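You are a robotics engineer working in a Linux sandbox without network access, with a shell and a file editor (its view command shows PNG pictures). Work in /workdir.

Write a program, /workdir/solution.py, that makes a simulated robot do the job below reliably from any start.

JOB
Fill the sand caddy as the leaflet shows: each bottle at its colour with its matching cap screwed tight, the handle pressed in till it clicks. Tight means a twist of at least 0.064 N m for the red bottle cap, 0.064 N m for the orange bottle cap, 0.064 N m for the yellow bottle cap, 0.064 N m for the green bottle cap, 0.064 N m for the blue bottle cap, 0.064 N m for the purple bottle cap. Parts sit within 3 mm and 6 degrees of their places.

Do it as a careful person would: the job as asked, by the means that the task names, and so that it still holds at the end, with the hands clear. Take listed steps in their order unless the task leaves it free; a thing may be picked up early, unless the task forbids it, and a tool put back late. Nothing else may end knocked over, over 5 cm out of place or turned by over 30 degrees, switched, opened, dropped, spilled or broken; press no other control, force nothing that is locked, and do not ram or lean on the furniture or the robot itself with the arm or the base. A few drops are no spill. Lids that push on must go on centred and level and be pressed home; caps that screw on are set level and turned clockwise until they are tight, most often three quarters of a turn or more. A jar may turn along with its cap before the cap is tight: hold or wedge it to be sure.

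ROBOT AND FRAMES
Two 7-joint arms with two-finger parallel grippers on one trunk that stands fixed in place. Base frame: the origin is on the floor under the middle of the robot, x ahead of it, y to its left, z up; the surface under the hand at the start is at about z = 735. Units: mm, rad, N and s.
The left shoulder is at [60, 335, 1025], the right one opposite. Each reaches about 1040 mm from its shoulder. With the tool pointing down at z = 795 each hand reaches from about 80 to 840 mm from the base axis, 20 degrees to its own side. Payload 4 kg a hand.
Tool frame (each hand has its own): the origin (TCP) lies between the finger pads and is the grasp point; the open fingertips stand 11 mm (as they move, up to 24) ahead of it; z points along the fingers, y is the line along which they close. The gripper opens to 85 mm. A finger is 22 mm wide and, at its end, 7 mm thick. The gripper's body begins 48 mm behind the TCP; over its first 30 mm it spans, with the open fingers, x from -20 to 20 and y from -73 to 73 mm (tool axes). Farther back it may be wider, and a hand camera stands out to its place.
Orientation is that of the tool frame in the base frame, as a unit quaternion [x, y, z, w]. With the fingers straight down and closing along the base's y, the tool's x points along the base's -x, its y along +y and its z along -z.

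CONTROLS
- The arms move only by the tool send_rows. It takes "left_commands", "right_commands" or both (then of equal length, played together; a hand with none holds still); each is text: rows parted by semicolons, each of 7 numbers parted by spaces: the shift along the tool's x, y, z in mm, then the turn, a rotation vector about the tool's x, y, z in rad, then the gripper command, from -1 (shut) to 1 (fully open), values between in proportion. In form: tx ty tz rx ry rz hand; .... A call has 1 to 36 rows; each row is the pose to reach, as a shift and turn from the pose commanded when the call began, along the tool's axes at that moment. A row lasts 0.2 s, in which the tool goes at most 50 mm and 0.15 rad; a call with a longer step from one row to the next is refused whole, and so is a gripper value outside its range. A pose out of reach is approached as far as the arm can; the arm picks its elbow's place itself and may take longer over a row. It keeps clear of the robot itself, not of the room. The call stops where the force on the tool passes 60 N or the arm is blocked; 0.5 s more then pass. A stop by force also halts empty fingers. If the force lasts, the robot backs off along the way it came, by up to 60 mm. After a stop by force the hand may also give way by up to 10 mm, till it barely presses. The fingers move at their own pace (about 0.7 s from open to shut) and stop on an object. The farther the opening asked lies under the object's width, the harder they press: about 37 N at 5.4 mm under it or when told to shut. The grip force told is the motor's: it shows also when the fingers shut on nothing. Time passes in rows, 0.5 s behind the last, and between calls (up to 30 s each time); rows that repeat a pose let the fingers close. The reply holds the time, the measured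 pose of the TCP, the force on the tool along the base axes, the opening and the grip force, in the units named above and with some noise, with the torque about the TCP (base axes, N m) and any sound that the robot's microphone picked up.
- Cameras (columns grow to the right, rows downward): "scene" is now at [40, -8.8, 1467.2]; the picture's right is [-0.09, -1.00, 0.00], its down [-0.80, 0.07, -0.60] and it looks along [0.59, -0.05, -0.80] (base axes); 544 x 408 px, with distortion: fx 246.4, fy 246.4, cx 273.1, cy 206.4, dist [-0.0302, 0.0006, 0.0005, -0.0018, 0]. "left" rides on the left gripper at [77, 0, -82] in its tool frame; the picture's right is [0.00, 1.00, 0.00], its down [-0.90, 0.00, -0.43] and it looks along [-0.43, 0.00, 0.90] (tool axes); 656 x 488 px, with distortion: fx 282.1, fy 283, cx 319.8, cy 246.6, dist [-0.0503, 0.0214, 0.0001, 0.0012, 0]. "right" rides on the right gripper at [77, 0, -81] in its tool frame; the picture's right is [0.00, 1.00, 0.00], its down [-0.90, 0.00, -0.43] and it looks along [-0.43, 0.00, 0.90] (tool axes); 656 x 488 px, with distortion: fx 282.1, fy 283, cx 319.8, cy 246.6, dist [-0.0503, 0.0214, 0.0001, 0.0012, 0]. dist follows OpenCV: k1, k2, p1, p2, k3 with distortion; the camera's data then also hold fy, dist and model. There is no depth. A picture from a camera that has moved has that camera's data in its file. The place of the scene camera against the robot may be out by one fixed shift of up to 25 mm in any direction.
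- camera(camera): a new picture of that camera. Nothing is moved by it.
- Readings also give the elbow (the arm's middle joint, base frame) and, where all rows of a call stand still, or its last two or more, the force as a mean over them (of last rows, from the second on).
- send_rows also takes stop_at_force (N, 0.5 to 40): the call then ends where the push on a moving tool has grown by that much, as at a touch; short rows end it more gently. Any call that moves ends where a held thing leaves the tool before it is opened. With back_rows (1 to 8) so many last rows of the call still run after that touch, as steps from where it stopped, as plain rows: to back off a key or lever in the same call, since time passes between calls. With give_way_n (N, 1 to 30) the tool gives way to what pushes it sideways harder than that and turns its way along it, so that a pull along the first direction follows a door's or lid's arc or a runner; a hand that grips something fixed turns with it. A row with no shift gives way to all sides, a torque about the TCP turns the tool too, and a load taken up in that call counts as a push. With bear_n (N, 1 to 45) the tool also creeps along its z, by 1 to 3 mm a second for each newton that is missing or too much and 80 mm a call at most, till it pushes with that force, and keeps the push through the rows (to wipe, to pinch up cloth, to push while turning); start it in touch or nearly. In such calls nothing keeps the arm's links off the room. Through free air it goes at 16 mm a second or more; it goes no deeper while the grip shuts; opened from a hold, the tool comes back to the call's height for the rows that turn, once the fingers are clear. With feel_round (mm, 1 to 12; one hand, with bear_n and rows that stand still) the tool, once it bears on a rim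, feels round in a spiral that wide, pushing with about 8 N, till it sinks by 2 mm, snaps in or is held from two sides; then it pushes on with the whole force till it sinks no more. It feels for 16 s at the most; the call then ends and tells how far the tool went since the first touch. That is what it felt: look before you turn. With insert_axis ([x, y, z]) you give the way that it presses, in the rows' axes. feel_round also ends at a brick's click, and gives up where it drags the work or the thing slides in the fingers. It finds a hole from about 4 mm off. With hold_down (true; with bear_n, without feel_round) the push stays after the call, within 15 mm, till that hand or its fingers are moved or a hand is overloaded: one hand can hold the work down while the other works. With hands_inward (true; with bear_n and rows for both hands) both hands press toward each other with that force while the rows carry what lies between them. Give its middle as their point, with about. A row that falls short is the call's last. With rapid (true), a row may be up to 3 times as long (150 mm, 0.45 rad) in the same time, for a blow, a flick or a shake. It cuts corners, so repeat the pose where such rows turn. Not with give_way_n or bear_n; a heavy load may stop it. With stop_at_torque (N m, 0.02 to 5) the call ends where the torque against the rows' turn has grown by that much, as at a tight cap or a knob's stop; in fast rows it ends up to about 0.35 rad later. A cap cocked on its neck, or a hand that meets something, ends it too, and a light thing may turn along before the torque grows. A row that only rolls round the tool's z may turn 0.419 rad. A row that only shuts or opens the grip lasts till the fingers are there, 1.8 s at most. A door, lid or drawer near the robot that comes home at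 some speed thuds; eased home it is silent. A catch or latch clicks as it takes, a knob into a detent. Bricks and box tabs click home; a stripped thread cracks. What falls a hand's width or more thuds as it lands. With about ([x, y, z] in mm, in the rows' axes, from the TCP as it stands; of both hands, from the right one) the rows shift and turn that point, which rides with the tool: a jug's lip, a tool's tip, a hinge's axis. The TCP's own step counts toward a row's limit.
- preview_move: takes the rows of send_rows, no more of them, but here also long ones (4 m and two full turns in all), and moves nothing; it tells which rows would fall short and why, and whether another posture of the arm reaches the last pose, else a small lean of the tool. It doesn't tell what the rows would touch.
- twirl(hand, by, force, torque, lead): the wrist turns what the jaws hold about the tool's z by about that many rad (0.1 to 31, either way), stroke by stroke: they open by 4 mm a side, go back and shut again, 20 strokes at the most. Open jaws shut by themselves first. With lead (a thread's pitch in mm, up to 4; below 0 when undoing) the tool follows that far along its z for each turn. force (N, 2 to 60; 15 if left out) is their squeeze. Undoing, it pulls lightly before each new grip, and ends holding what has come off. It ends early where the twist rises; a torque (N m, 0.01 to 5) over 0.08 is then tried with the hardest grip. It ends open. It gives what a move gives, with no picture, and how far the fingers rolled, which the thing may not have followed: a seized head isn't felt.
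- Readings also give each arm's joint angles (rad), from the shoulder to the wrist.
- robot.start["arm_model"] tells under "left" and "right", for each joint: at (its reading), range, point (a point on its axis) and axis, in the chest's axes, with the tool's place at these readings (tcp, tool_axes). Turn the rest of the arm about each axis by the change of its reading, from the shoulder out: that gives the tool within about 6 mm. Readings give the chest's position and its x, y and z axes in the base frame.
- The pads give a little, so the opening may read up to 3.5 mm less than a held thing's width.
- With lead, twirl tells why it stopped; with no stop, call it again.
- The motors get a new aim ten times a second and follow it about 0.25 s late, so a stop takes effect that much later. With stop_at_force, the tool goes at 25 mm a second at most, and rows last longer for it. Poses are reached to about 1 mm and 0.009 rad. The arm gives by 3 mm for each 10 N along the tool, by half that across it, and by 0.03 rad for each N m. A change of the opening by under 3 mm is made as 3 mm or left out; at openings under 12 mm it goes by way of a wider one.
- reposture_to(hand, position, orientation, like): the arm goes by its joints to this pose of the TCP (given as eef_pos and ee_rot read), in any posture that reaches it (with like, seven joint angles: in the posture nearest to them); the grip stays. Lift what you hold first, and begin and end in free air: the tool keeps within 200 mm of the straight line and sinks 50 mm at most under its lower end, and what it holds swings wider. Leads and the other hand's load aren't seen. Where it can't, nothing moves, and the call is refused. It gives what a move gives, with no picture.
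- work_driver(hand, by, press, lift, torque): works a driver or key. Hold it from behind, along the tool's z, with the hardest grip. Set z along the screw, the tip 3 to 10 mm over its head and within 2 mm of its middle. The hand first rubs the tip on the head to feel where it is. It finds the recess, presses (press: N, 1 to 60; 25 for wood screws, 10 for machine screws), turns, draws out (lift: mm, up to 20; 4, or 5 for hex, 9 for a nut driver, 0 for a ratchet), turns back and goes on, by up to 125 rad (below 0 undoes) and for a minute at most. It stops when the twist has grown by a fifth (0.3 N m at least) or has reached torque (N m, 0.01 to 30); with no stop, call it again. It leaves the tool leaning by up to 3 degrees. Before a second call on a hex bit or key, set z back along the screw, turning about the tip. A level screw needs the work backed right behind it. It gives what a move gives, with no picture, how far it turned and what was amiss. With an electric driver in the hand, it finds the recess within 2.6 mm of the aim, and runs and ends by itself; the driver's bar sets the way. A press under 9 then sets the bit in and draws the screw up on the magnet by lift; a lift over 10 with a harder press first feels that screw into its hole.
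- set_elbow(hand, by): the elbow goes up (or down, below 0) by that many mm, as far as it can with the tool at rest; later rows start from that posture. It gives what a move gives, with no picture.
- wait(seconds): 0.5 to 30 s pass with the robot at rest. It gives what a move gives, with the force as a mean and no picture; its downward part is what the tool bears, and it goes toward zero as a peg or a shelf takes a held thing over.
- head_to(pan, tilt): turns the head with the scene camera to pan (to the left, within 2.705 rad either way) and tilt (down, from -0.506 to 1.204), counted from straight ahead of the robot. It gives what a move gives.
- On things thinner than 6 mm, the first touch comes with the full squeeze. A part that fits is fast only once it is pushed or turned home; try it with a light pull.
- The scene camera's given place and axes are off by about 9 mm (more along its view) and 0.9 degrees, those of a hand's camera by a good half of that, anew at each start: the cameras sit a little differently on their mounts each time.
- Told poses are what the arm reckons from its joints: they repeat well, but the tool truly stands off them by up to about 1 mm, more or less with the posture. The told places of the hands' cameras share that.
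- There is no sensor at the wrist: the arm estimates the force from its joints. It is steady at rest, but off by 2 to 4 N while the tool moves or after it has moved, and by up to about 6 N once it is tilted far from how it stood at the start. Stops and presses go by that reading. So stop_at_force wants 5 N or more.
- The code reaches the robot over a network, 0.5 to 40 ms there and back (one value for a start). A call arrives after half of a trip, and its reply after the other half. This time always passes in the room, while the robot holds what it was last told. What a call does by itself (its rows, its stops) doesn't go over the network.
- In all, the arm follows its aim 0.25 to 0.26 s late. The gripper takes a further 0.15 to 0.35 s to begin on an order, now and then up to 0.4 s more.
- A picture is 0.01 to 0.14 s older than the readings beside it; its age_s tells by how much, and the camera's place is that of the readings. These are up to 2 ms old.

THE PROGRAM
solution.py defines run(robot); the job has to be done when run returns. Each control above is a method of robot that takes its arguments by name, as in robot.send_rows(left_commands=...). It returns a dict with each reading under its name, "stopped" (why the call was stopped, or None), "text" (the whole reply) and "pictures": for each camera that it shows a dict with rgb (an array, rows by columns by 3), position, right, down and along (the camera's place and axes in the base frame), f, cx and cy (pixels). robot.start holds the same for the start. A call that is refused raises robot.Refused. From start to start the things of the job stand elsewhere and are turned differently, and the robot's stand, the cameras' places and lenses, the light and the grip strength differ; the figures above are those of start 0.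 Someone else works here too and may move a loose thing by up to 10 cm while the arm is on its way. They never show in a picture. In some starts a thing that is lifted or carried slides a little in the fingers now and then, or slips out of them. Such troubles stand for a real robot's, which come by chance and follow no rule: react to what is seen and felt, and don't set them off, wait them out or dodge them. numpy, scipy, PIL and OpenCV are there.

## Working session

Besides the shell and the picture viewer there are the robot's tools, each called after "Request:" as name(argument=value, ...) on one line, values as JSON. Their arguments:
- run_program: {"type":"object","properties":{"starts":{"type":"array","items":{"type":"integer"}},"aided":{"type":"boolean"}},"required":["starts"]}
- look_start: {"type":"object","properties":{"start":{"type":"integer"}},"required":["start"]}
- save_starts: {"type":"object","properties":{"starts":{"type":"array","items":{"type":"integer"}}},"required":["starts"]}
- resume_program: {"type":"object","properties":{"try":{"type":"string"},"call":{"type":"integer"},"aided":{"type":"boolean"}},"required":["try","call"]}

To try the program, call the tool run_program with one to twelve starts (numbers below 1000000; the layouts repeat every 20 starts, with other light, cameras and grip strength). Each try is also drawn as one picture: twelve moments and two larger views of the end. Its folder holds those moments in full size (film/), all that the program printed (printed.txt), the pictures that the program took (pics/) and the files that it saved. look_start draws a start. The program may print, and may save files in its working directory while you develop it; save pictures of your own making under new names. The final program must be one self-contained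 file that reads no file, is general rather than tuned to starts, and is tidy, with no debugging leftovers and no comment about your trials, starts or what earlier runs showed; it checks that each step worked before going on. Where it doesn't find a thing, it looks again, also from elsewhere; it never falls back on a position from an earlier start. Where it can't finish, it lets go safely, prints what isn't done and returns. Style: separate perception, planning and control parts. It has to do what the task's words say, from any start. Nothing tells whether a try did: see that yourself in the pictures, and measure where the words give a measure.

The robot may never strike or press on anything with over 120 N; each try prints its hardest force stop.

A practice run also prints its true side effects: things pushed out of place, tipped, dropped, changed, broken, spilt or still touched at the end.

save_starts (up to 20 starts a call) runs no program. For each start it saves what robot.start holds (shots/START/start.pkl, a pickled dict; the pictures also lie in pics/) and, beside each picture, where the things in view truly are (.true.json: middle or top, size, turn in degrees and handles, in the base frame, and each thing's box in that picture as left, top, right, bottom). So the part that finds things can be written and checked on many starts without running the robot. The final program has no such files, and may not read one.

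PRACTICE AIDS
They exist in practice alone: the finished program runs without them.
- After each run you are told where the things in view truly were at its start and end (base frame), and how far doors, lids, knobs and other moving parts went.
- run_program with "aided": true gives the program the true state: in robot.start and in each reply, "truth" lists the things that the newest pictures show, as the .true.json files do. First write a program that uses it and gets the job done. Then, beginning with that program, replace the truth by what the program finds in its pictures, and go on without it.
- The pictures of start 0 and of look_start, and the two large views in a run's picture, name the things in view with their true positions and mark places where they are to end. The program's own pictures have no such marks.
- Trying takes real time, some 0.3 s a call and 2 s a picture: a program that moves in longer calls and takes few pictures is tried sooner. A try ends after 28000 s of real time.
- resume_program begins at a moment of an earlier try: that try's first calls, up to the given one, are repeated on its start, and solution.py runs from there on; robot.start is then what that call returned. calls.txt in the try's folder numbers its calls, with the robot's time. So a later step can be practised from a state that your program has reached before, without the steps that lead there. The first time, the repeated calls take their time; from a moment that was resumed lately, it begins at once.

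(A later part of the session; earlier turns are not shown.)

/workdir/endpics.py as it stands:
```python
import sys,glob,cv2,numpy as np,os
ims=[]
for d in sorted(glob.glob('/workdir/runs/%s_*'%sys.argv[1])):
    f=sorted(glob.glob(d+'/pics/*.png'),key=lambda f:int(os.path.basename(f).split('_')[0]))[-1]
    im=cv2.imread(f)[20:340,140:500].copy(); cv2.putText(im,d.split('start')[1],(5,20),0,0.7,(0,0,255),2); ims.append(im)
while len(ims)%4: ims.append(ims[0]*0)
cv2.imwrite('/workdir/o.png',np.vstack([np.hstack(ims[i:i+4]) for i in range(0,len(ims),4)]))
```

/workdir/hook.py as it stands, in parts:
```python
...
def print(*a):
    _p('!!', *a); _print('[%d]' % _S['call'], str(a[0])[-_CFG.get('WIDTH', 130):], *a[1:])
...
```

Request:
run_program(starts=[230,231,232,233,234,235,236,237,238,239])

```text
start 230: the program ran to its end; ended at 1168 s after 463 calls; force stops 0; side effects: none; picture: runs/028_start230/film.png
truly, at the start (base frame, mm): sand caddy middle [566.0, -14.0, 749.0], turned -82.0 degrees; red sand bottle middle [682.0, 263.0, 782.0], turned -36.0 degrees; orange sand bottle middle [536.0, 143.0, 782.0], turned -66.0 degrees; yellow sand bottle middle [595.0, 257.0, 782.0], turned -90.0 degrees; green sand bottle middle [673.0, 173.0, 782.0], turned -90.0 degrees; blue sand bottle middle [485.0, 233.0, 782.0], turned 19.0 degrees; purple sand bottle middle [595.0, 173.0, 782.0], turned -90.0 degrees; white sand funnel middle [697.0, -172.0, 776.0], turned 99.0 degrees; pink sand spoon middle [670.0, -250.0, 797.0], turned -90.0 degrees; teal sand brush middle [670.0, -290.0, 799.0], turned -90.0 degrees; red bottle cap middle [529.0, -272.0, 753.0], turned -134.0 degrees; orange bottle cap middle [597.0, -335.0, 753.0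], turned -3.0 degrees; yellow bottle cap middle [607.0, -219.0, 753.0], turned 28.0 degrees; green bottle cap middle [532.0, -199.0, 753.0], turned 24.0 degrees; blue bottle cap middle [524.0, -346.0, 753.0], turned 17.0 degrees; purple bottle cap middle [630.0, -290.0, 753.0], turned -93.0 degrees
truly, at the end (base frame, mm): sand caddy middle [542.0, 8.0, 749.0], turned -86.0 degrees; red sand bottle middle [589.0, 78.0, 780.0], turned 95.0 degrees; orange sand bottle middle [593.0, 12.0, 780.0], turned -85.0 degrees; yellow sand bottle middle [599.0, -54.0, 780.0], turned -87.0 degrees; green sand bottle middle [485.0, 70.0, 780.0], turned -86.0 degrees; blue sand bottle middle [489.0, 4.0, 780.0], turned 4.0 degrees; purple sand bottle middle [495.0, -62.0, 780.0], turned -174.0 degrees; white sand funnel middle [537.0, 75.0, 773.0], turned 118.0 degrees; pink sand spoon middle [545.0, -43.0, 791.0], turned -88.0 degrees; teal sand brush middle [548.0, -77.0, 793.0], turned -146.0 degrees; red bottle cap middle [589.0, 78.0, 812.0], turned -100.0 degrees; orange bottle cap middle [593.0, 12.0, 812.0], turned -13.0 degrees; yellow bottle cap middle [599.0, -54.0, 812.0], turned 31.0 degrees; green bottle cap middle [485.0, 70.0, 812.0], turned 48.0 degrees; blue bottle cap middle [489.0, 4.0, 812.0], turned 51.0 degrees; purple bottle cap middle [495.0, -62.0, 812.0], turned -58.0 degrees
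Trying to put in the red bottle: the red bottle left the left hand.
The caddy is filled.

start 231: the program ran to its end; ended at 1116 s after 461 calls; force stops 0; side effects: none; picture: runs/028_start231/film.png
truly, at the start (base frame, mm): sand caddy middle [715.0, -133.0, 749.0], turned -102.0 degrees; red sand bottle middle [782.0, 189.0, 782.0], turned 139.0 degrees; orange sand bottle middle [583.0, 101.0, 782.0], turned -105.0 degrees; yellow sand bottle middle [724.0, 164.0, 782.0], turned 176.0 degrees; green sand bottle middle [755.0, 105.0, 782.0], turned -153.0 degrees; blue sand bottle middle [634.0, 144.0, 782.0], turned 99.0 degrees; purple sand bottle middle [678.0, 71.0, 782.0], turned -96.0 degrees; white sand funnel middle [747.0, -297.0, 776.0], turned -117.0 degrees; pink sand spoon middle [770.0, -350.0, 797.0], turned -90.0 degrees; teal sand brush middle [770.0, -390.0, 799.0], turned -90.0 degrees; red bottle cap middle [615.0, -370.0, 753.0], turned -90.0 degrees; orange bottle cap middle [681.0, -436.0, 753.0], turned -90.0 degrees; yellow bottle cap middle [681.0, -304.0, 753.0], turned -90.0 degrees; green bottle cap middle [595.0, -285.0, 753.0], turned -138.0 degrees; blue bottle cap middle [634.0, -435.0, 753.0], turned -159.0 degrees; purple bottle cap middle [681.0, -370.0, 753.0], turned -90.0 degrees
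truly, at the end (base frame, mm): sand caddy middle [495.0, -73.0, 749.0], turned -119.0 degrees; red sand bottle middle [573.0, -42.0, 780.0], turned 151.0 degrees; orange sand bottle middle [541.0, -99.0, 780.0], turned -121.0 degrees; yellow sand bottle middle [508.0, -156.0, 780.0], turned 152.0 degrees; green sand bottle middle [483.0, 10.0, 780.0], turned 150.0 degrees; blue sand bottle middle [450.0, -48.0, 780.0], turned 59.0 degrees; purple sand bottle middle [417.0, -105.0, 780.0], turned -119.0 degrees; white sand funnel middle [528.0, -16.0, 773.0], turned -116.0 degrees; pink sand spoon middle [471.0, -119.0, 791.0], turned 57.0 degrees; teal sand brush middle [454.0, -148.0, 793.0], turned 31.0 degrees; red bottle cap middle [573.0, -42.0, 812.0], turned -59.0 degrees; orange bottle cap middle [541.0, -99.0, 812.0], turned -16.0 degrees; yellow bottle cap middle [508.0, -156.0, 812.0], turned -73.0 degrees; green bottle cap middle [483.0, 10.0, 812.0], turned -107.0 degrees; blue bottle cap middle [450.0, -48.0, 812.0], turned -105.0 degrees; purple bottle cap middle [417.0, -105.0, 812.0], turned -75.0 degrees
The caddy is filled.

start 232: the program ran to its end; ended at 1169 s after 492 calls; force stops 0; side effects: none; picture: runs/028_start232/film.png
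truly, at the start (base frame, mm): sand caddy middle [584.0, -20.0, 749.0], turned 114.0 degrees; red sand bottle middle [676.0, 263.0, 782.0], turned -90.0 degrees; orange sand bottle middle [500.0, 202.0, 782.0], turned 145.0 degrees; yellow sand bottle middle [598.0, 263.0, 782.0], turned -90.0 degrees; green sand bottle middle [676.0, 202.0, 782.0], turned 118.0 degrees; blue sand bottle middle [538.0, 286.0, 782.0], turned 35.0 degrees; purple sand bottle middle [570.0, 208.0, 782.0], turned -67.0 degrees; white sand funnel middle [670.0, -195.0, 779.0], turned -90.0 degrees; pink sand spoon middle [670.0, -250.0, 797.0], turned -90.0 degrees; teal sand brush middle [670.0, -290.0, 799.0], turned -90.0 degrees; red bottle cap middle [522.0, -251.0, 753.0], turned -68.0 degrees; orange bottle cap middle [619.0, -330.0, 753.0], turned -83.0 degrees; yellow bottle cap middle [599.0, -214.0, 753.0], turned 116.0 degrees; green bottle cap middle [514.0, -190.0, 753.0], turned 32.0 degrees; blue bottle cap middle [515.0, -336.0, 753.0], turned -90.0 degrees; purple bottle cap middle [623.0, -276.0, 753.0], turned -101.0 degrees
truly, at the end (base frame, mm): sand caddy middle [544.0, 0.0, 749.0], turned 114.0 degrees; red sand bottle middle [523.0, -81.0, 780.0], turned -65.0 degrees; orange sand bottle middle [496.0, -20.0, 780.0], turned 115.0 degrees; yellow sand bottle middle [469.0, 40.0, 780.0], turned -156.0 degrees; green sand bottle middle [618.0, -39.0, 780.0], turned 24.0 degrees; blue sand bottle middle [591.0, 21.0, 780.0], turned -66.0 degrees; purple sand bottle middle [565.0, 82.0, 780.0], turned -157.0 degrees; white sand funnel middle [571.0, -59.0, 773.0], turned -81.0 degrees; pink sand spoon middle [522.0, 48.0, 791.0], turned -66.0 degrees; teal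 sand brush middle [509.0, 79.0, 793.0], turned -111.0 degrees; red bottle cap middle [523.0, -81.0, 812.0], turned -58.0 degrees; orange bottle cap middle [496.0, -20.0, 812.0], turned -74.0 degrees; yellow bottle cap middle [469.0, 40.0, 812.0], turned 140.0 degrees; green bottle cap middle [618.0, -39.0, 812.0], turned 40.0 degrees; blue bottle cap middle [591.0, 21.0, 812.0], turned -52.0 degrees; purple bottle cap middle [565.0, 82.0, 812.0], turned -65.0 degrees
The caddy is filled.

start 233: the program ran to its end; ended at 1121 s after 434 calls; force stops 0; side effects: none; picture: runs/028_start233/film.png
truly, at the start (base frame, mm): sand caddy middle [552.0, -5.0, 749.0], turned 13.0 degrees; red sand bottle middle [706.0, 257.0, 782.0], turned -62.0 degrees; orange sand bottle middle [517.0, 173.0, 782.0], turned -90.0 degrees; yellow sand bottle middle [616.0, 263.0, 782.0], turned -25.0 degrees; green sand bottle middle [635.0, 177.0, 782.0], turned 143.0 degrees; blue sand bottle middle [560.0, 351.0, 752.0], turned 158.0 degrees; purple sand bottle middle [572.0, 199.0, 782.0], turned -57.0 degrees; white sand funnel middle [670.0, -195.0, 779.0], turned -90.0 degrees; pink sand spoon middle [670.0, -250.0, 797.0], turned -90.0 degrees; teal sand brush middle [670.0, -290.0, 799.0], turned -90.0 degrees; red bottle cap middle [508.0, -248.0, 753.0], turned -2.0 degrees; orange bottle cap middle [564.0, -363.0, 753.0], turned 17.0 degrees; yellow bottle cap middle [601.0, -216.0, 753.0], turned 15.0 degrees; green bottle cap middle [515.0, -204.0, 753.0], turned -90.0 degrees; blue bottle cap middle [515.0, -336.0, 753.0], turned -90.0 degrees; purple bottle cap middle [587.0, -262.0, 753.0], turned -4.0 degrees
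truly, at the end (base frame, mm): sand caddy middle [550.0, -5.0, 749.0], turned 12.0 degrees; red sand bottle middle [475.0, 33.0, 780.0], turned -167.0 degrees; orange sand bottle middle [540.0, 45.0, 780.0], turned -78.0 degrees; yellow sand bottle middle [604.0, 59.0, 780.0], turned 11.0 degrees; green sand bottle middle [496.0, -70.0, 780.0], turned 101.0 degrees; blue sand bottle middle [561.0, -56.0, 780.0], turned -168.0 degrees; purple sand bottle middle [625.0, -43.0, 780.0], turned -79.0 degrees; white sand funnel middle [486.0, -18.0, 773.0], turned -34.0 degrees; pink sand spoon middle [602.0, 6.0, 791.0], turned -169.0 degrees; teal sand brush middle [635.0, 12.0, 793.0], turned -124.0 degrees; red bottle cap middle [475.0, 33.0, 812.0], turned -4.0 degrees; orange bottle cap middle [540.0, 45.0, 812.0], turned 58.0 degrees; yellow bottle cap middle [604.0, 59.0, 812.0], turned 26.0 degrees; green bottle cap middle [496.0, -70.0, 812.0], turned -79.0 degrees; blue bottle cap middle [561.0, -56.0, 812.0], turned -28.0 degrees; purple bottle cap middle [625.0, -43.0, 812.0], turned 22.0 degrees
Trying to put in the blue cap: the fingers missed the blue cap.
The caddy is filled.

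start 234: the program ran to its end; ended at 1249 s after 483 calls; force stops 0; side effects: none; picture: runs/028_start234/film.png
truly, at the start (base frame, mm): sand caddy middle [576.0, -138.0, 749.0], turned -94.0 degrees; red sand bottle middle [650.0, 165.0, 782.0], turned 87.0 degrees; orange sand bottle middle [515.0, 55.0, 782.0], turned -123.0 degrees; yellow sand bottle middle [595.0, 157.0, 782.0], turned -90.0 degrees; green sand bottle middle [636.0, -5.0, 762.0], turned 175.0 degrees; blue sand bottle middle [491.0, 175.0, 782.0], turned 17.0 degrees; purple sand bottle middle [595.0, 73.0, 782.0], turned -90.0 degrees; white sand funnel middle [670.0, -295.0, 779.0], turned -90.0 degrees; pink sand spoon middle [670.0, -350.0, 797.0], turned -90.0 degrees; teal sand brush middle [670.0, -390.0, 799.0], turned -90.0 degrees; red bottle cap middle [515.0, -370.0, 753.0], turned -90.0 degrees; orange bottle cap middle [613.0, -453.0, 753.0], turned -70.0 degrees; yellow bottle cap middle [581.0, -304.0, 753.0], turned -90.0 degrees; green bottle cap middle [506.0, -276.0, 753.0], turned -99.0 degrees; blue bottle cap middle [537.0, -469.0, 753.0], turned -104.0 degrees; purple bottle cap middle [564.0, -384.0, 753.0], turned -35.0 degrees
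truly, at the end (base frame, mm): sand caddy middle [435.0, -119.0, 749.0], turned -94.0 degrees; red sand bottle middle [492.0, -56.0, 780.0], turned 86.0 degrees; orange sand bottle middle [487.0, -122.0, 780.0], turned 178.0 degrees; yellow sand bottle middle [483.0, -188.0, 780.0], turned 176.0 degrees; green sand bottle middle [388.0, -49.0, 780.0], turned -95.0 degrees; blue sand bottle middle [383.0, -116.0, 780.0], turned -94.0 degrees; purple sand bottle middle [379.0, -181.0, 780.0], turned 176.0 degrees; white sand funnel middle [440.0, -54.0, 773.0], turned -64.0 degrees; pink sand spoon middle [432.0, -170.0, 791.0], turned -94.0 degrees; teal sand brush middle [429.0, -204.0, 793.0], turned 26.0 degrees; red bottle cap middle [492.0, -56.0, 812.0], turned -64.0 degrees; orange bottle cap middle [487.0, -122.0, 812.0], turned 3.0 degrees; yellow bottle cap middle [483.0, -188.0, 812.0], turned -65.0 degrees; green bottle cap middle [388.0, -49.0, 812.0], turned -59.0 degrees; blue bottle cap middle [383.0, -116.0, 812.0], turned -47.0 degrees; purple bottle cap middle [379.0, -181.0, 812.0], turned -9.0 degrees
Trying to put in the orange bottle: something near the orange bottle has been moved.
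Trying to put in the purple bottle: the purple bottle left the left hand.
Trying to put in the purple bottle: the purple bottle left the left hand.
The caddy is filled.

start 235: the program ran to its end; ended at 1117 s after 437 calls; force stops 0; side effects: none; picture: runs/028_start235/film.png
truly, at the start (base frame, mm): sand caddy middle [564.0, -69.0, 749.0], turned 28.0 degrees; red sand bottle middle [661.0, 196.0, 782.0], turned 56.0 degrees; orange sand bottle middle [513.0, 102.0, 782.0], turned 82.0 degrees; yellow sand bottle middle [630.0, 305.0, 752.0], turned 169.0 degrees; green sand bottle middle [702.0, 117.0, 782.0], turned 128.0 degrees; blue sand bottle middle [483.0, 244.0, 782.0], turned -100.0 degrees; purple sand bottle middle [563.0, 168.0, 782.0], turned -84.0 degrees; white sand funnel middle [700.0, -256.0, 776.0], turned 1.0 degrees; pink sand spoon middle [670.0, -300.0, 797.0], turned -90.0 degrees; teal sand brush middle [670.0, -340.0, 799.0], turned -90.0 degrees; red bottle cap middle [515.0, -320.0, 753.0], turned -90.0 degrees; orange bottle cap middle [621.0, -366.0, 753.0], turned 104.0 degrees; yellow bottle cap middle [602.0, -252.0, 753.0], turned -41.0 degrees; green bottle cap middle [515.0, -254.0, 753.0], turned -90.0 degrees; blue bottle cap middle [515.0, -386.0, 753.0], turned -90.0 degrees; purple bottle cap middle [588.0, -310.0, 753.0], turned 110.0 degrees
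truly, at the end (base frame, mm): sand caddy middle [504.0, -69.0, 749.0], turned 28.0 degrees; red sand bottle middle [421.0, -55.0, 780.0], turned 29.0 degrees; orange sand bottle middle [479.0, -23.0, 780.0], turned 29.0 degrees; yellow sand bottle middle [537.0, 8.0, 780.0], turned 28.0 degrees; green sand bottle middle [471.0, -146.0, 780.0], turned 119.0 degrees; blue sand bottle middle [528.0, -114.0, 780.0], turned -152.0 degrees; purple sand bottle middle [586.0, -83.0, 780.0], turned -152.0 degrees; white sand funnel middle [446.0, -99.0, 773.0], turned 88.0 degrees; pink sand spoon middle [550.0, -43.0, 791.0], turned -152.0 degrees; teal sand brush middle [580.0, -27.0, 793.0], turned -152.0 degrees; red bottle cap middle [421.0, -55.0, 812.0], turned -46.0 degrees; orange bottle cap middle [479.0, -23.0, 812.0], turned -78.0 degrees; yellow bottle cap middle [537.0, 8.0, 812.0], turned -13.0 degrees; green bottle cap middle [471.0, -146.0, 812.0], turned -76.0 degrees; blue bottle cap middle [528.0, -114.0, 812.0], turned -63.0 degrees; purple bottle cap middle [586.0, -83.0, 812.0], turned 137.0 degrees
The caddy is filled.

start 236: the program ran to its end; ended at 1195 s after 486 calls; force stops 0; side effects: none; picture: runs/028_start236/film.png
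truly, at the start (base frame, mm): sand caddy middle [593.0, -9.0, 749.0], turned 95.0 degrees; red sand bottle middle [677.0, 245.0, 782.0], turned -53.0 degrees; orange sand bottle middle [497.0, 190.0, 782.0], turned 150.0 degrees; yellow sand bottle middle [579.0, 293.0, 782.0], turned -178.0 degrees; green sand bottle middle [672.0, 176.0, 782.0], turned 174.0 degrees; blue sand bottle middle [498.0, 254.0, 782.0], turned -44.0 degrees; purple sand bottle middle [566.0, 156.0, 782.0], turned -78.0 degrees; white sand funnel middle [646.0, -188.0, 776.0], turned 122.0 degrees; pink sand spoon middle [670.0, -250.0, 797.0], turned -90.0 degrees; teal sand brush middle [670.0, -290.0, 799.0], turned -90.0 degrees; red bottle cap middle [515.0, -270.0, 753.0], turned -90.0 degrees; orange bottle cap middle [581.0, -336.0, 753.0], turned -90.0 degrees; yellow bottle cap middle [581.0, -204.0, 753.0], turned -90.0 degrees; green bottle cap middle [489.0, -193.0, 753.0], turned -154.0 degrees; blue bottle cap middle [528.0, -352.0, 753.0], turned -168.0 degrees; purple bottle cap middle [608.0, -259.0, 753.0], turned 114.0 degrees
truly, at the end (base frame, mm): sand caddy middle [533.0, -9.0, 749.0], turned 94.0 degrees; red sand bottle middle [486.0, -79.0, 780.0], turned -86.0 degrees; orange sand bottle middle [481.0, -13.0, 780.0], turned -176.0 degrees; yellow sand bottle middle [477.0, 53.0, 780.0], turned -177.0 degrees; green sand bottle middle [589.0, -71.0, 780.0], turned -175.0 degrees; blue sand bottle middle [585.0, -5.0, 780.0], turned 4.0 degrees; purple sand bottle middle [581.0, 61.0, 780.0], turned -86.0 degrees; white sand funnel middle [538.0, -74.0, 773.0], turned 140.0 degrees; pink sand spoon middle [530.0, 43.0, 791.0], turned -87.0 degrees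; teal sand brush middle [528.0, 77.0, 793.0], turned -116.0 degrees; red bottle cap middle [486.0, -79.0, 812.0], turned -71.0 degrees; orange bottle cap middle [481.0, -13.0, 812.0], turned -56.0 degrees; yellow bottle cap middle [477.0, 53.0, 812.0], turned -117.0 degrees; green bottle cap middle [589.0, -71.0, 812.0], turned -149.0 degrees; blue bottle cap middle [585.0, -5.0, 812.0], turned -133.0 degrees; purple bottle cap middle [581.0, 61.0, 812.0], turned 133.0 degrees
Trying to put in the blue cap: the fingers missed the blue cap.
The caddy is filled.

start 237: the program ran to its end; ended at 1094 s after 434 calls; force stops 0; side effects: none; picture: runs/028_start237/film.png
truly, at the start (base frame, mm): sand caddy middle [640.0, 17.0, 749.0], turned -89.0 degrees; red sand bottle middle [692.0, 347.0, 782.0], turned 42.0 degrees; orange sand bottle middle [579.0, 200.0, 782.0], turned 132.0 degrees; yellow sand bottle middle [662.0, 288.0, 782.0], turned -1.0 degrees; green sand bottle middle [703.0, 204.0, 782.0], turned -111.0 degrees; blue sand bottle middle [607.0, 324.0, 782.0], turned 44.0 degrees; purple sand bottle middle [646.0, 196.0, 782.0], turned -88.0 degrees; white sand funnel middle [774.0, -151.0, 752.0], turned -80.0 degrees; pink sand spoon middle [720.0, -200.0, 797.0], turned -90.0 degrees; teal sand brush middle [720.0, -240.0, 799.0], turned -90.0 degrees; red bottle cap middle [537.0, -203.0, 753.0], turned -153.0 degrees; orange bottle cap middle [659.0, -301.0, 753.0], turned -89.0 degrees; yellow bottle cap middle [631.0, -154.0, 753.0], turned -90.0 degrees; green bottle cap middle [572.0, -123.0, 753.0], turned -18.0 degrees; blue bottle cap middle [565.0, -286.0, 753.0], turned -90.0 degrees; purple bottle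 cap middle [631.0, -220.0, 753.0], turned -90.0 degrees
truly, at the end (base frame, mm): sand caddy middle [520.0, 19.0, 749.0], turned -91.0 degrees; red sand bottle middle [574.0, 84.0, 780.0], turned -1.0 degrees; orange sand bottle middle [572.0, 18.0, 780.0], turned 178.0 degrees; yellow sand bottle middle [571.0, -49.0, 780.0], turned -1.0 degrees; green sand bottle middle [470.0, 86.0, 780.0], turned -91.0 degrees; blue sand bottle middle [468.0, 20.0, 780.0], turned 89.0 degrees; purple sand bottle middle [467.0, -46.0, 780.0], turned -91.0 degrees; white sand funnel middle [523.0, 85.0, 773.0], turned -44.0 degrees; pink sand spoon middle [520.0, -33.0, 791.0], turned -93.0 degrees; teal sand brush middle [519.0, -67.0, 793.0], turned -152.0 degrees; red bottle cap middle [574.0, 84.0, 812.0], turned -123.0 degrees; orange bottle cap middle [572.0, 18.0, 812.0], turned -16.0 degrees; yellow bottle cap middle [571.0, -49.0, 812.0], turned -76.0 degrees; green bottle cap middle [470.0, 86.0, 812.0], turned -19.0 degrees; blue bottle cap middle [468.0, 20.0, 812.0], turned -46.0 degrees; purple bottle cap middle [467.0, -46.0, 812.0], turned -75.0 degrees
The caddy is filled.

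start 238: the program ran to its end; ended at 1253 s after 511 calls; force stops 0; side effects: none; picture: runs/028_start238/film.png
truly, at the start (base frame, mm): sand caddy middle [673.0, -79.0, 749.0], turned 150.0 degrees; red sand bottle middle [756.0, 212.0, 782.0], turned 85.0 degrees; orange sand bottle middle [612.0, 149.0, 782.0], turned 46.0 degrees; yellow sand bottle middle [679.0, 216.0, 782.0], turned 0.0 degrees; green sand bottle middle [754.0, 126.0, 782.0], turned 145.0 degrees; blue sand bottle middle [602.0, 224.0, 782.0], turned 75.0 degrees; purple sand bottle middle [682.0, 122.0, 782.0], turned -78.0 degrees; white sand funnel middle [770.0, -245.0, 779.0], turned -90.0 degrees; pink sand spoon middle [770.0, -300.0, 797.0], turned -90.0 degrees; teal sand brush middle [770.0, -340.0, 799.0], turned -90.0 degrees; red bottle cap middle [615.0, -320.0, 753.0], turned -90.0 degrees; orange bottle cap middle [692.0, -412.0, 753.0], turned 112.0 degrees; yellow bottle cap middle [665.0, -233.0, 753.0], turned 54.0 degrees; green bottle cap middle [587.0, -232.0, 753.0], turned -2.0 degrees; blue bottle cap middle [615.0, -386.0, 753.0], turned -90.0 degrees; purple bottle cap middle [680.0, -362.0, 753.0], turned -89.0 degrees
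truly, at the end (base frame, mm): sand caddy middle [536.0, -19.0, 749.0], turned 149.0 degrees; red sand bottle middle [566.0, -98.0, 780.0], turned 60.0 degrees; orange sand bottle middle [508.0, -63.0, 780.0], turned 60.0 degrees; yellow sand bottle middle [452.0, -29.0, 780.0], turned -31.0 degrees; green sand bottle middle [619.0, -8.0, 780.0], turned 148.0 degrees; blue sand bottle middle [563.0, 26.0, 780.0], turned 58.0 degrees; purple sand bottle middle [506.0, 60.0, 780.0], turned -120.0 degrees; white sand funnel middle [593.0, -52.0, 773.0], turned -61.0 degrees; pink sand spoon middle [491.0, 8.0, 791.0], turned 149.0 degrees; teal sand brush middle [462.0, 25.0, 793.0], turned 44.0 degrees; red bottle cap middle [566.0, -98.0, 812.0], turned -45.0 degrees; orange bottle cap middle [508.0, -63.0, 812.0], turned 167.0 degrees; yellow bottle cap middle [452.0, -29.0, 812.0], turned 83.0 degrees; green bottle cap middle [619.0, -8.0, 812.0], turned 13.0 degrees; blue bottle cap middle [563.0, 26.0, 812.0], turned -40.0 degrees; purple bottle cap middle [506.0, 60.0, 812.0], turned -36.0 degrees
Trying to put in the orange bottle: the orange bottle left the left hand.
Trying to put in the red cap: the fingers missed the red cap.
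Trying to put in the purple bottle: the purple bottle left the left hand.
Trying to put in the purple cap: the purple cap left the right hand.
The caddy is filled.

start 239: the program ran to its end; ended at 1178 s after 467 calls; force stops 0; side effects: none; picture: runs/028_start239/film.png
truly, at the start (base frame, mm): sand caddy middle [534.0, -28.0, 749.0], turned -105.0 degrees; red sand bottle middle [673.0, 257.0, 782.0], turned -90.0 degrees; orange sand bottle middle [517.0, 173.0, 782.0], turned -90.0 degrees; yellow sand bottle middle [582.0, 283.0, 782.0], turned -33.0 degrees; green sand bottle middle [650.0, 176.0, 782.0], turned -93.0 degrees; blue sand bottle middle [489.0, 232.0, 782.0], turned -51.0 degrees; purple sand bottle middle [579.0, 214.0, 782.0], turned 171.0 degrees; white sand funnel middle [722.0, -218.0, 752.0], turned -47.0 degrees; pink sand spoon middle [670.0, -250.0, 797.0], turned -90.0 degrees; teal sand brush middle [670.0, -290.0, 799.0], turned -90.0 degrees; red bottle cap middle [515.0, -270.0, 753.0], turned -90.0 degrees; orange bottle cap middle [593.0, -349.0, 753.0], turned 134.0 degrees; yellow bottle cap middle [606.0, -226.0, 753.0], turned -112.0 degrees; green bottle cap middle [515.0, -204.0, 753.0], turned -90.0 degrees; blue bottle cap middle [515.0, -336.0, 753.0], turned -90.0 degrees; purple bottle cap middle [607.0, -289.0, 753.0], turned -25.0 degrees
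truly, at the end (base frame, mm): sand caddy middle [534.0, -28.0, 749.0], turned -105.0 degrees; red sand bottle middle [601.0, 22.0, 780.0], turned -105.0 degrees; orange sand bottle middle [584.0, -42.0, 780.0], turned -105.0 degrees; yellow sand bottle middle [566.0, -105.0, 780.0], turned -15.0 degrees; green sand bottle middle [501.0, 49.0, 780.0], turned -106.0 degrees; blue sand bottle middle [483.0, -14.0, 780.0], turned -14.0 degrees; purple sand bottle middle [466.0, -78.0, 780.0], turned 166.0 degrees; white sand funnel middle [552.0, 35.0, 773.0], turned 59.0 degrees; pink sand spoon middle [520.0, -77.0, 791.0], turned -105.0 degrees; teal sand brush middle [511.0, -111.0, 793.0], turned -120.0 degrees; red bottle cap middle [601.0, 22.0, 812.0], turned -74.0 degrees; orange bottle cap middle [584.0, -42.0, 812.0], turned 164.0 degrees; yellow bottle cap middle [566.0, -105.0, 812.0], turned -98.0 degrees; green bottle cap middle [501.0, 49.0, 812.0], turned -57.0 degrees; blue bottle cap middle [483.0, -14.0, 812.0], turned -43.0 degrees; purple bottle cap middle [466.0, -78.0, 812.0], turned 7.0 degrees
Trying to put in the orange bottle: the orange bottle left the left hand.
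Trying to put in the green cap: the fingers missed the green cap.
Trying to put in the funnel: the fingers met something on the way to the funnel.
The caddy is filled.
```

```bash
cd /workdir && cat > tol.py <<'EOF'
import numpy as np
# caddy; red orange yellow green blue purple bottles; funnel; spoon; brush  (x y yaw), as reported at the end
D={230:"542 8 -86 589 78 95 593 12 -85 599 -54 -87 485 70 -86 489 4 4 495 -62 -174 537 75 0 545 -43 -88 548 -77 0",
231:"495 -73 -119 573 -42 151 541 -99 -121 508 -156 152 483 10 150 450 -48 59 417 -105 -119 528 -16 0 471 -119 57 454 -148 0",
232:"544 0 114 523 -81 -65 496 -20 115 469 40 -156 618 -39 24 591 21 -66 565 82 -157 571 -59 0 522 48 -66 509 79 0",
233:"550 -5 12 475 33 -167 540 45 -78 604 59 11 496 -70 101 561 -56 -168 625 -43 -79 486 -18 0 602 6 -169 635 12 0",
234:"435 -119 -94 492 -56 86 487 -122 178 483 -188 176 388 -49 -95 383 -116 -94 379 -181 176 440 -54 0 432 -170 -94 429 -204 0",
235:"504 -69 28 421 -55 29 479 -23 29 537 8 28 471 -146 119 528 -114 -152 586 -83 -152 446 -99 0 550 -43 -152 580 -27 0",
236:"533 -9 94 486 -79 -86 481 -13 -176 477 53 -177 589 -71 -175 585 -5 4 581 61 -86 538 -74 0 530 43 -87 528 77 0",
237:"520 19 -91 574 84 -1 572 18 178 571 -49 -1 470 86 -91 468 20 89 467 -46 -91 523 85 0 520 -33 -93 519 -67 0",
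238:"536 -19 149 566 -98 60 508 -63 60 452 -29 -31 619 -8 148 563 26 58 506 60 -120 593 -52 0 491 8 149 462 25 0",
239:"534 -28 -105 601 22 -105 584 -42 -105 566 -105 -15 501 49 -106 483 -14 -14 466 -78 166 552 35 0 520 -77 -105 511 -111 0"}
G=np.array([(-66,52),(0,52),(66,52),(-66,-52),(0,-52),(66,-52),(-66,0),(52,0),(86,0)])
for k,s in D.items():
    a=np.array(s.split(),float).reshape(-1,3); c=a[0]; t=np.radians(c[2]); R=np.array([[np.cos(t),-np.sin(t)],[np.sin(t),np.cos(t)]])
    e=np.linalg.norm((a[1:,:2]-c[:2])@R-G,axis=1)
    print(k,'mm',e.round(1),'bottle deg',np.abs((a[1:7,2]-c[2]+45)%90-45).max(),'spoon deg',abs((a[8,2]-c[2]+90)%180-90))
EOF
python tol.py; python endpics.py 028
```

```text
230 mm [0.6 0.9 0.6 0.6 1.2 0.6 1.2 1.1 0.8] bottle deg 2.0 spoon deg 2.0
231 mm [1.6 0.9 0.5 1.5 0.5 0.7 1.2 1.3 0.7] bottle deg 2.0 spoon deg 4.0
232 mm [0.6 1.3 1.1 0.4 0.5 0.7 1.3 1.  0.4] bottle deg 1.0 spoon deg 0.0
233 mm [0.9 1.2 0.6 0.5 0.2 0.9 0.9 1.2 1.2] bottle deg 1.0 spoon deg 1.0
234 mm [0.9 0.6 0.9 0.6 0.6 0.5 0.9 1.1 0.8] bottle deg 2.0 spoon deg 0.0
235 mm [1.  0.6 0.9 0.9 1.  1.2 1.  1.6 1.6] bottle deg 1.0 spoon deg 0.0
236 mm [0.6 0.4 0.5 0.5 0.4 0.9 0.9 0.6 1. ] bottle deg 1.0 spoon deg 1.0
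237 mm [0.9 0.1 1.1 0.8 0.1 0.2 1.8 0.9 0.5] bottle deg 1.0 spoon deg 2.0
238 mm [0.5 1.3 0.9 0.5 0.5 0.5 1.1 0.5 0.4] bottle deg 1.0 spoon deg 0.0
239 mm [0.4 0.6 1.2 0.3 0.9 0.7 1.2 1.3 0.7] bottle deg 1.0 spoon deg 0.0
```

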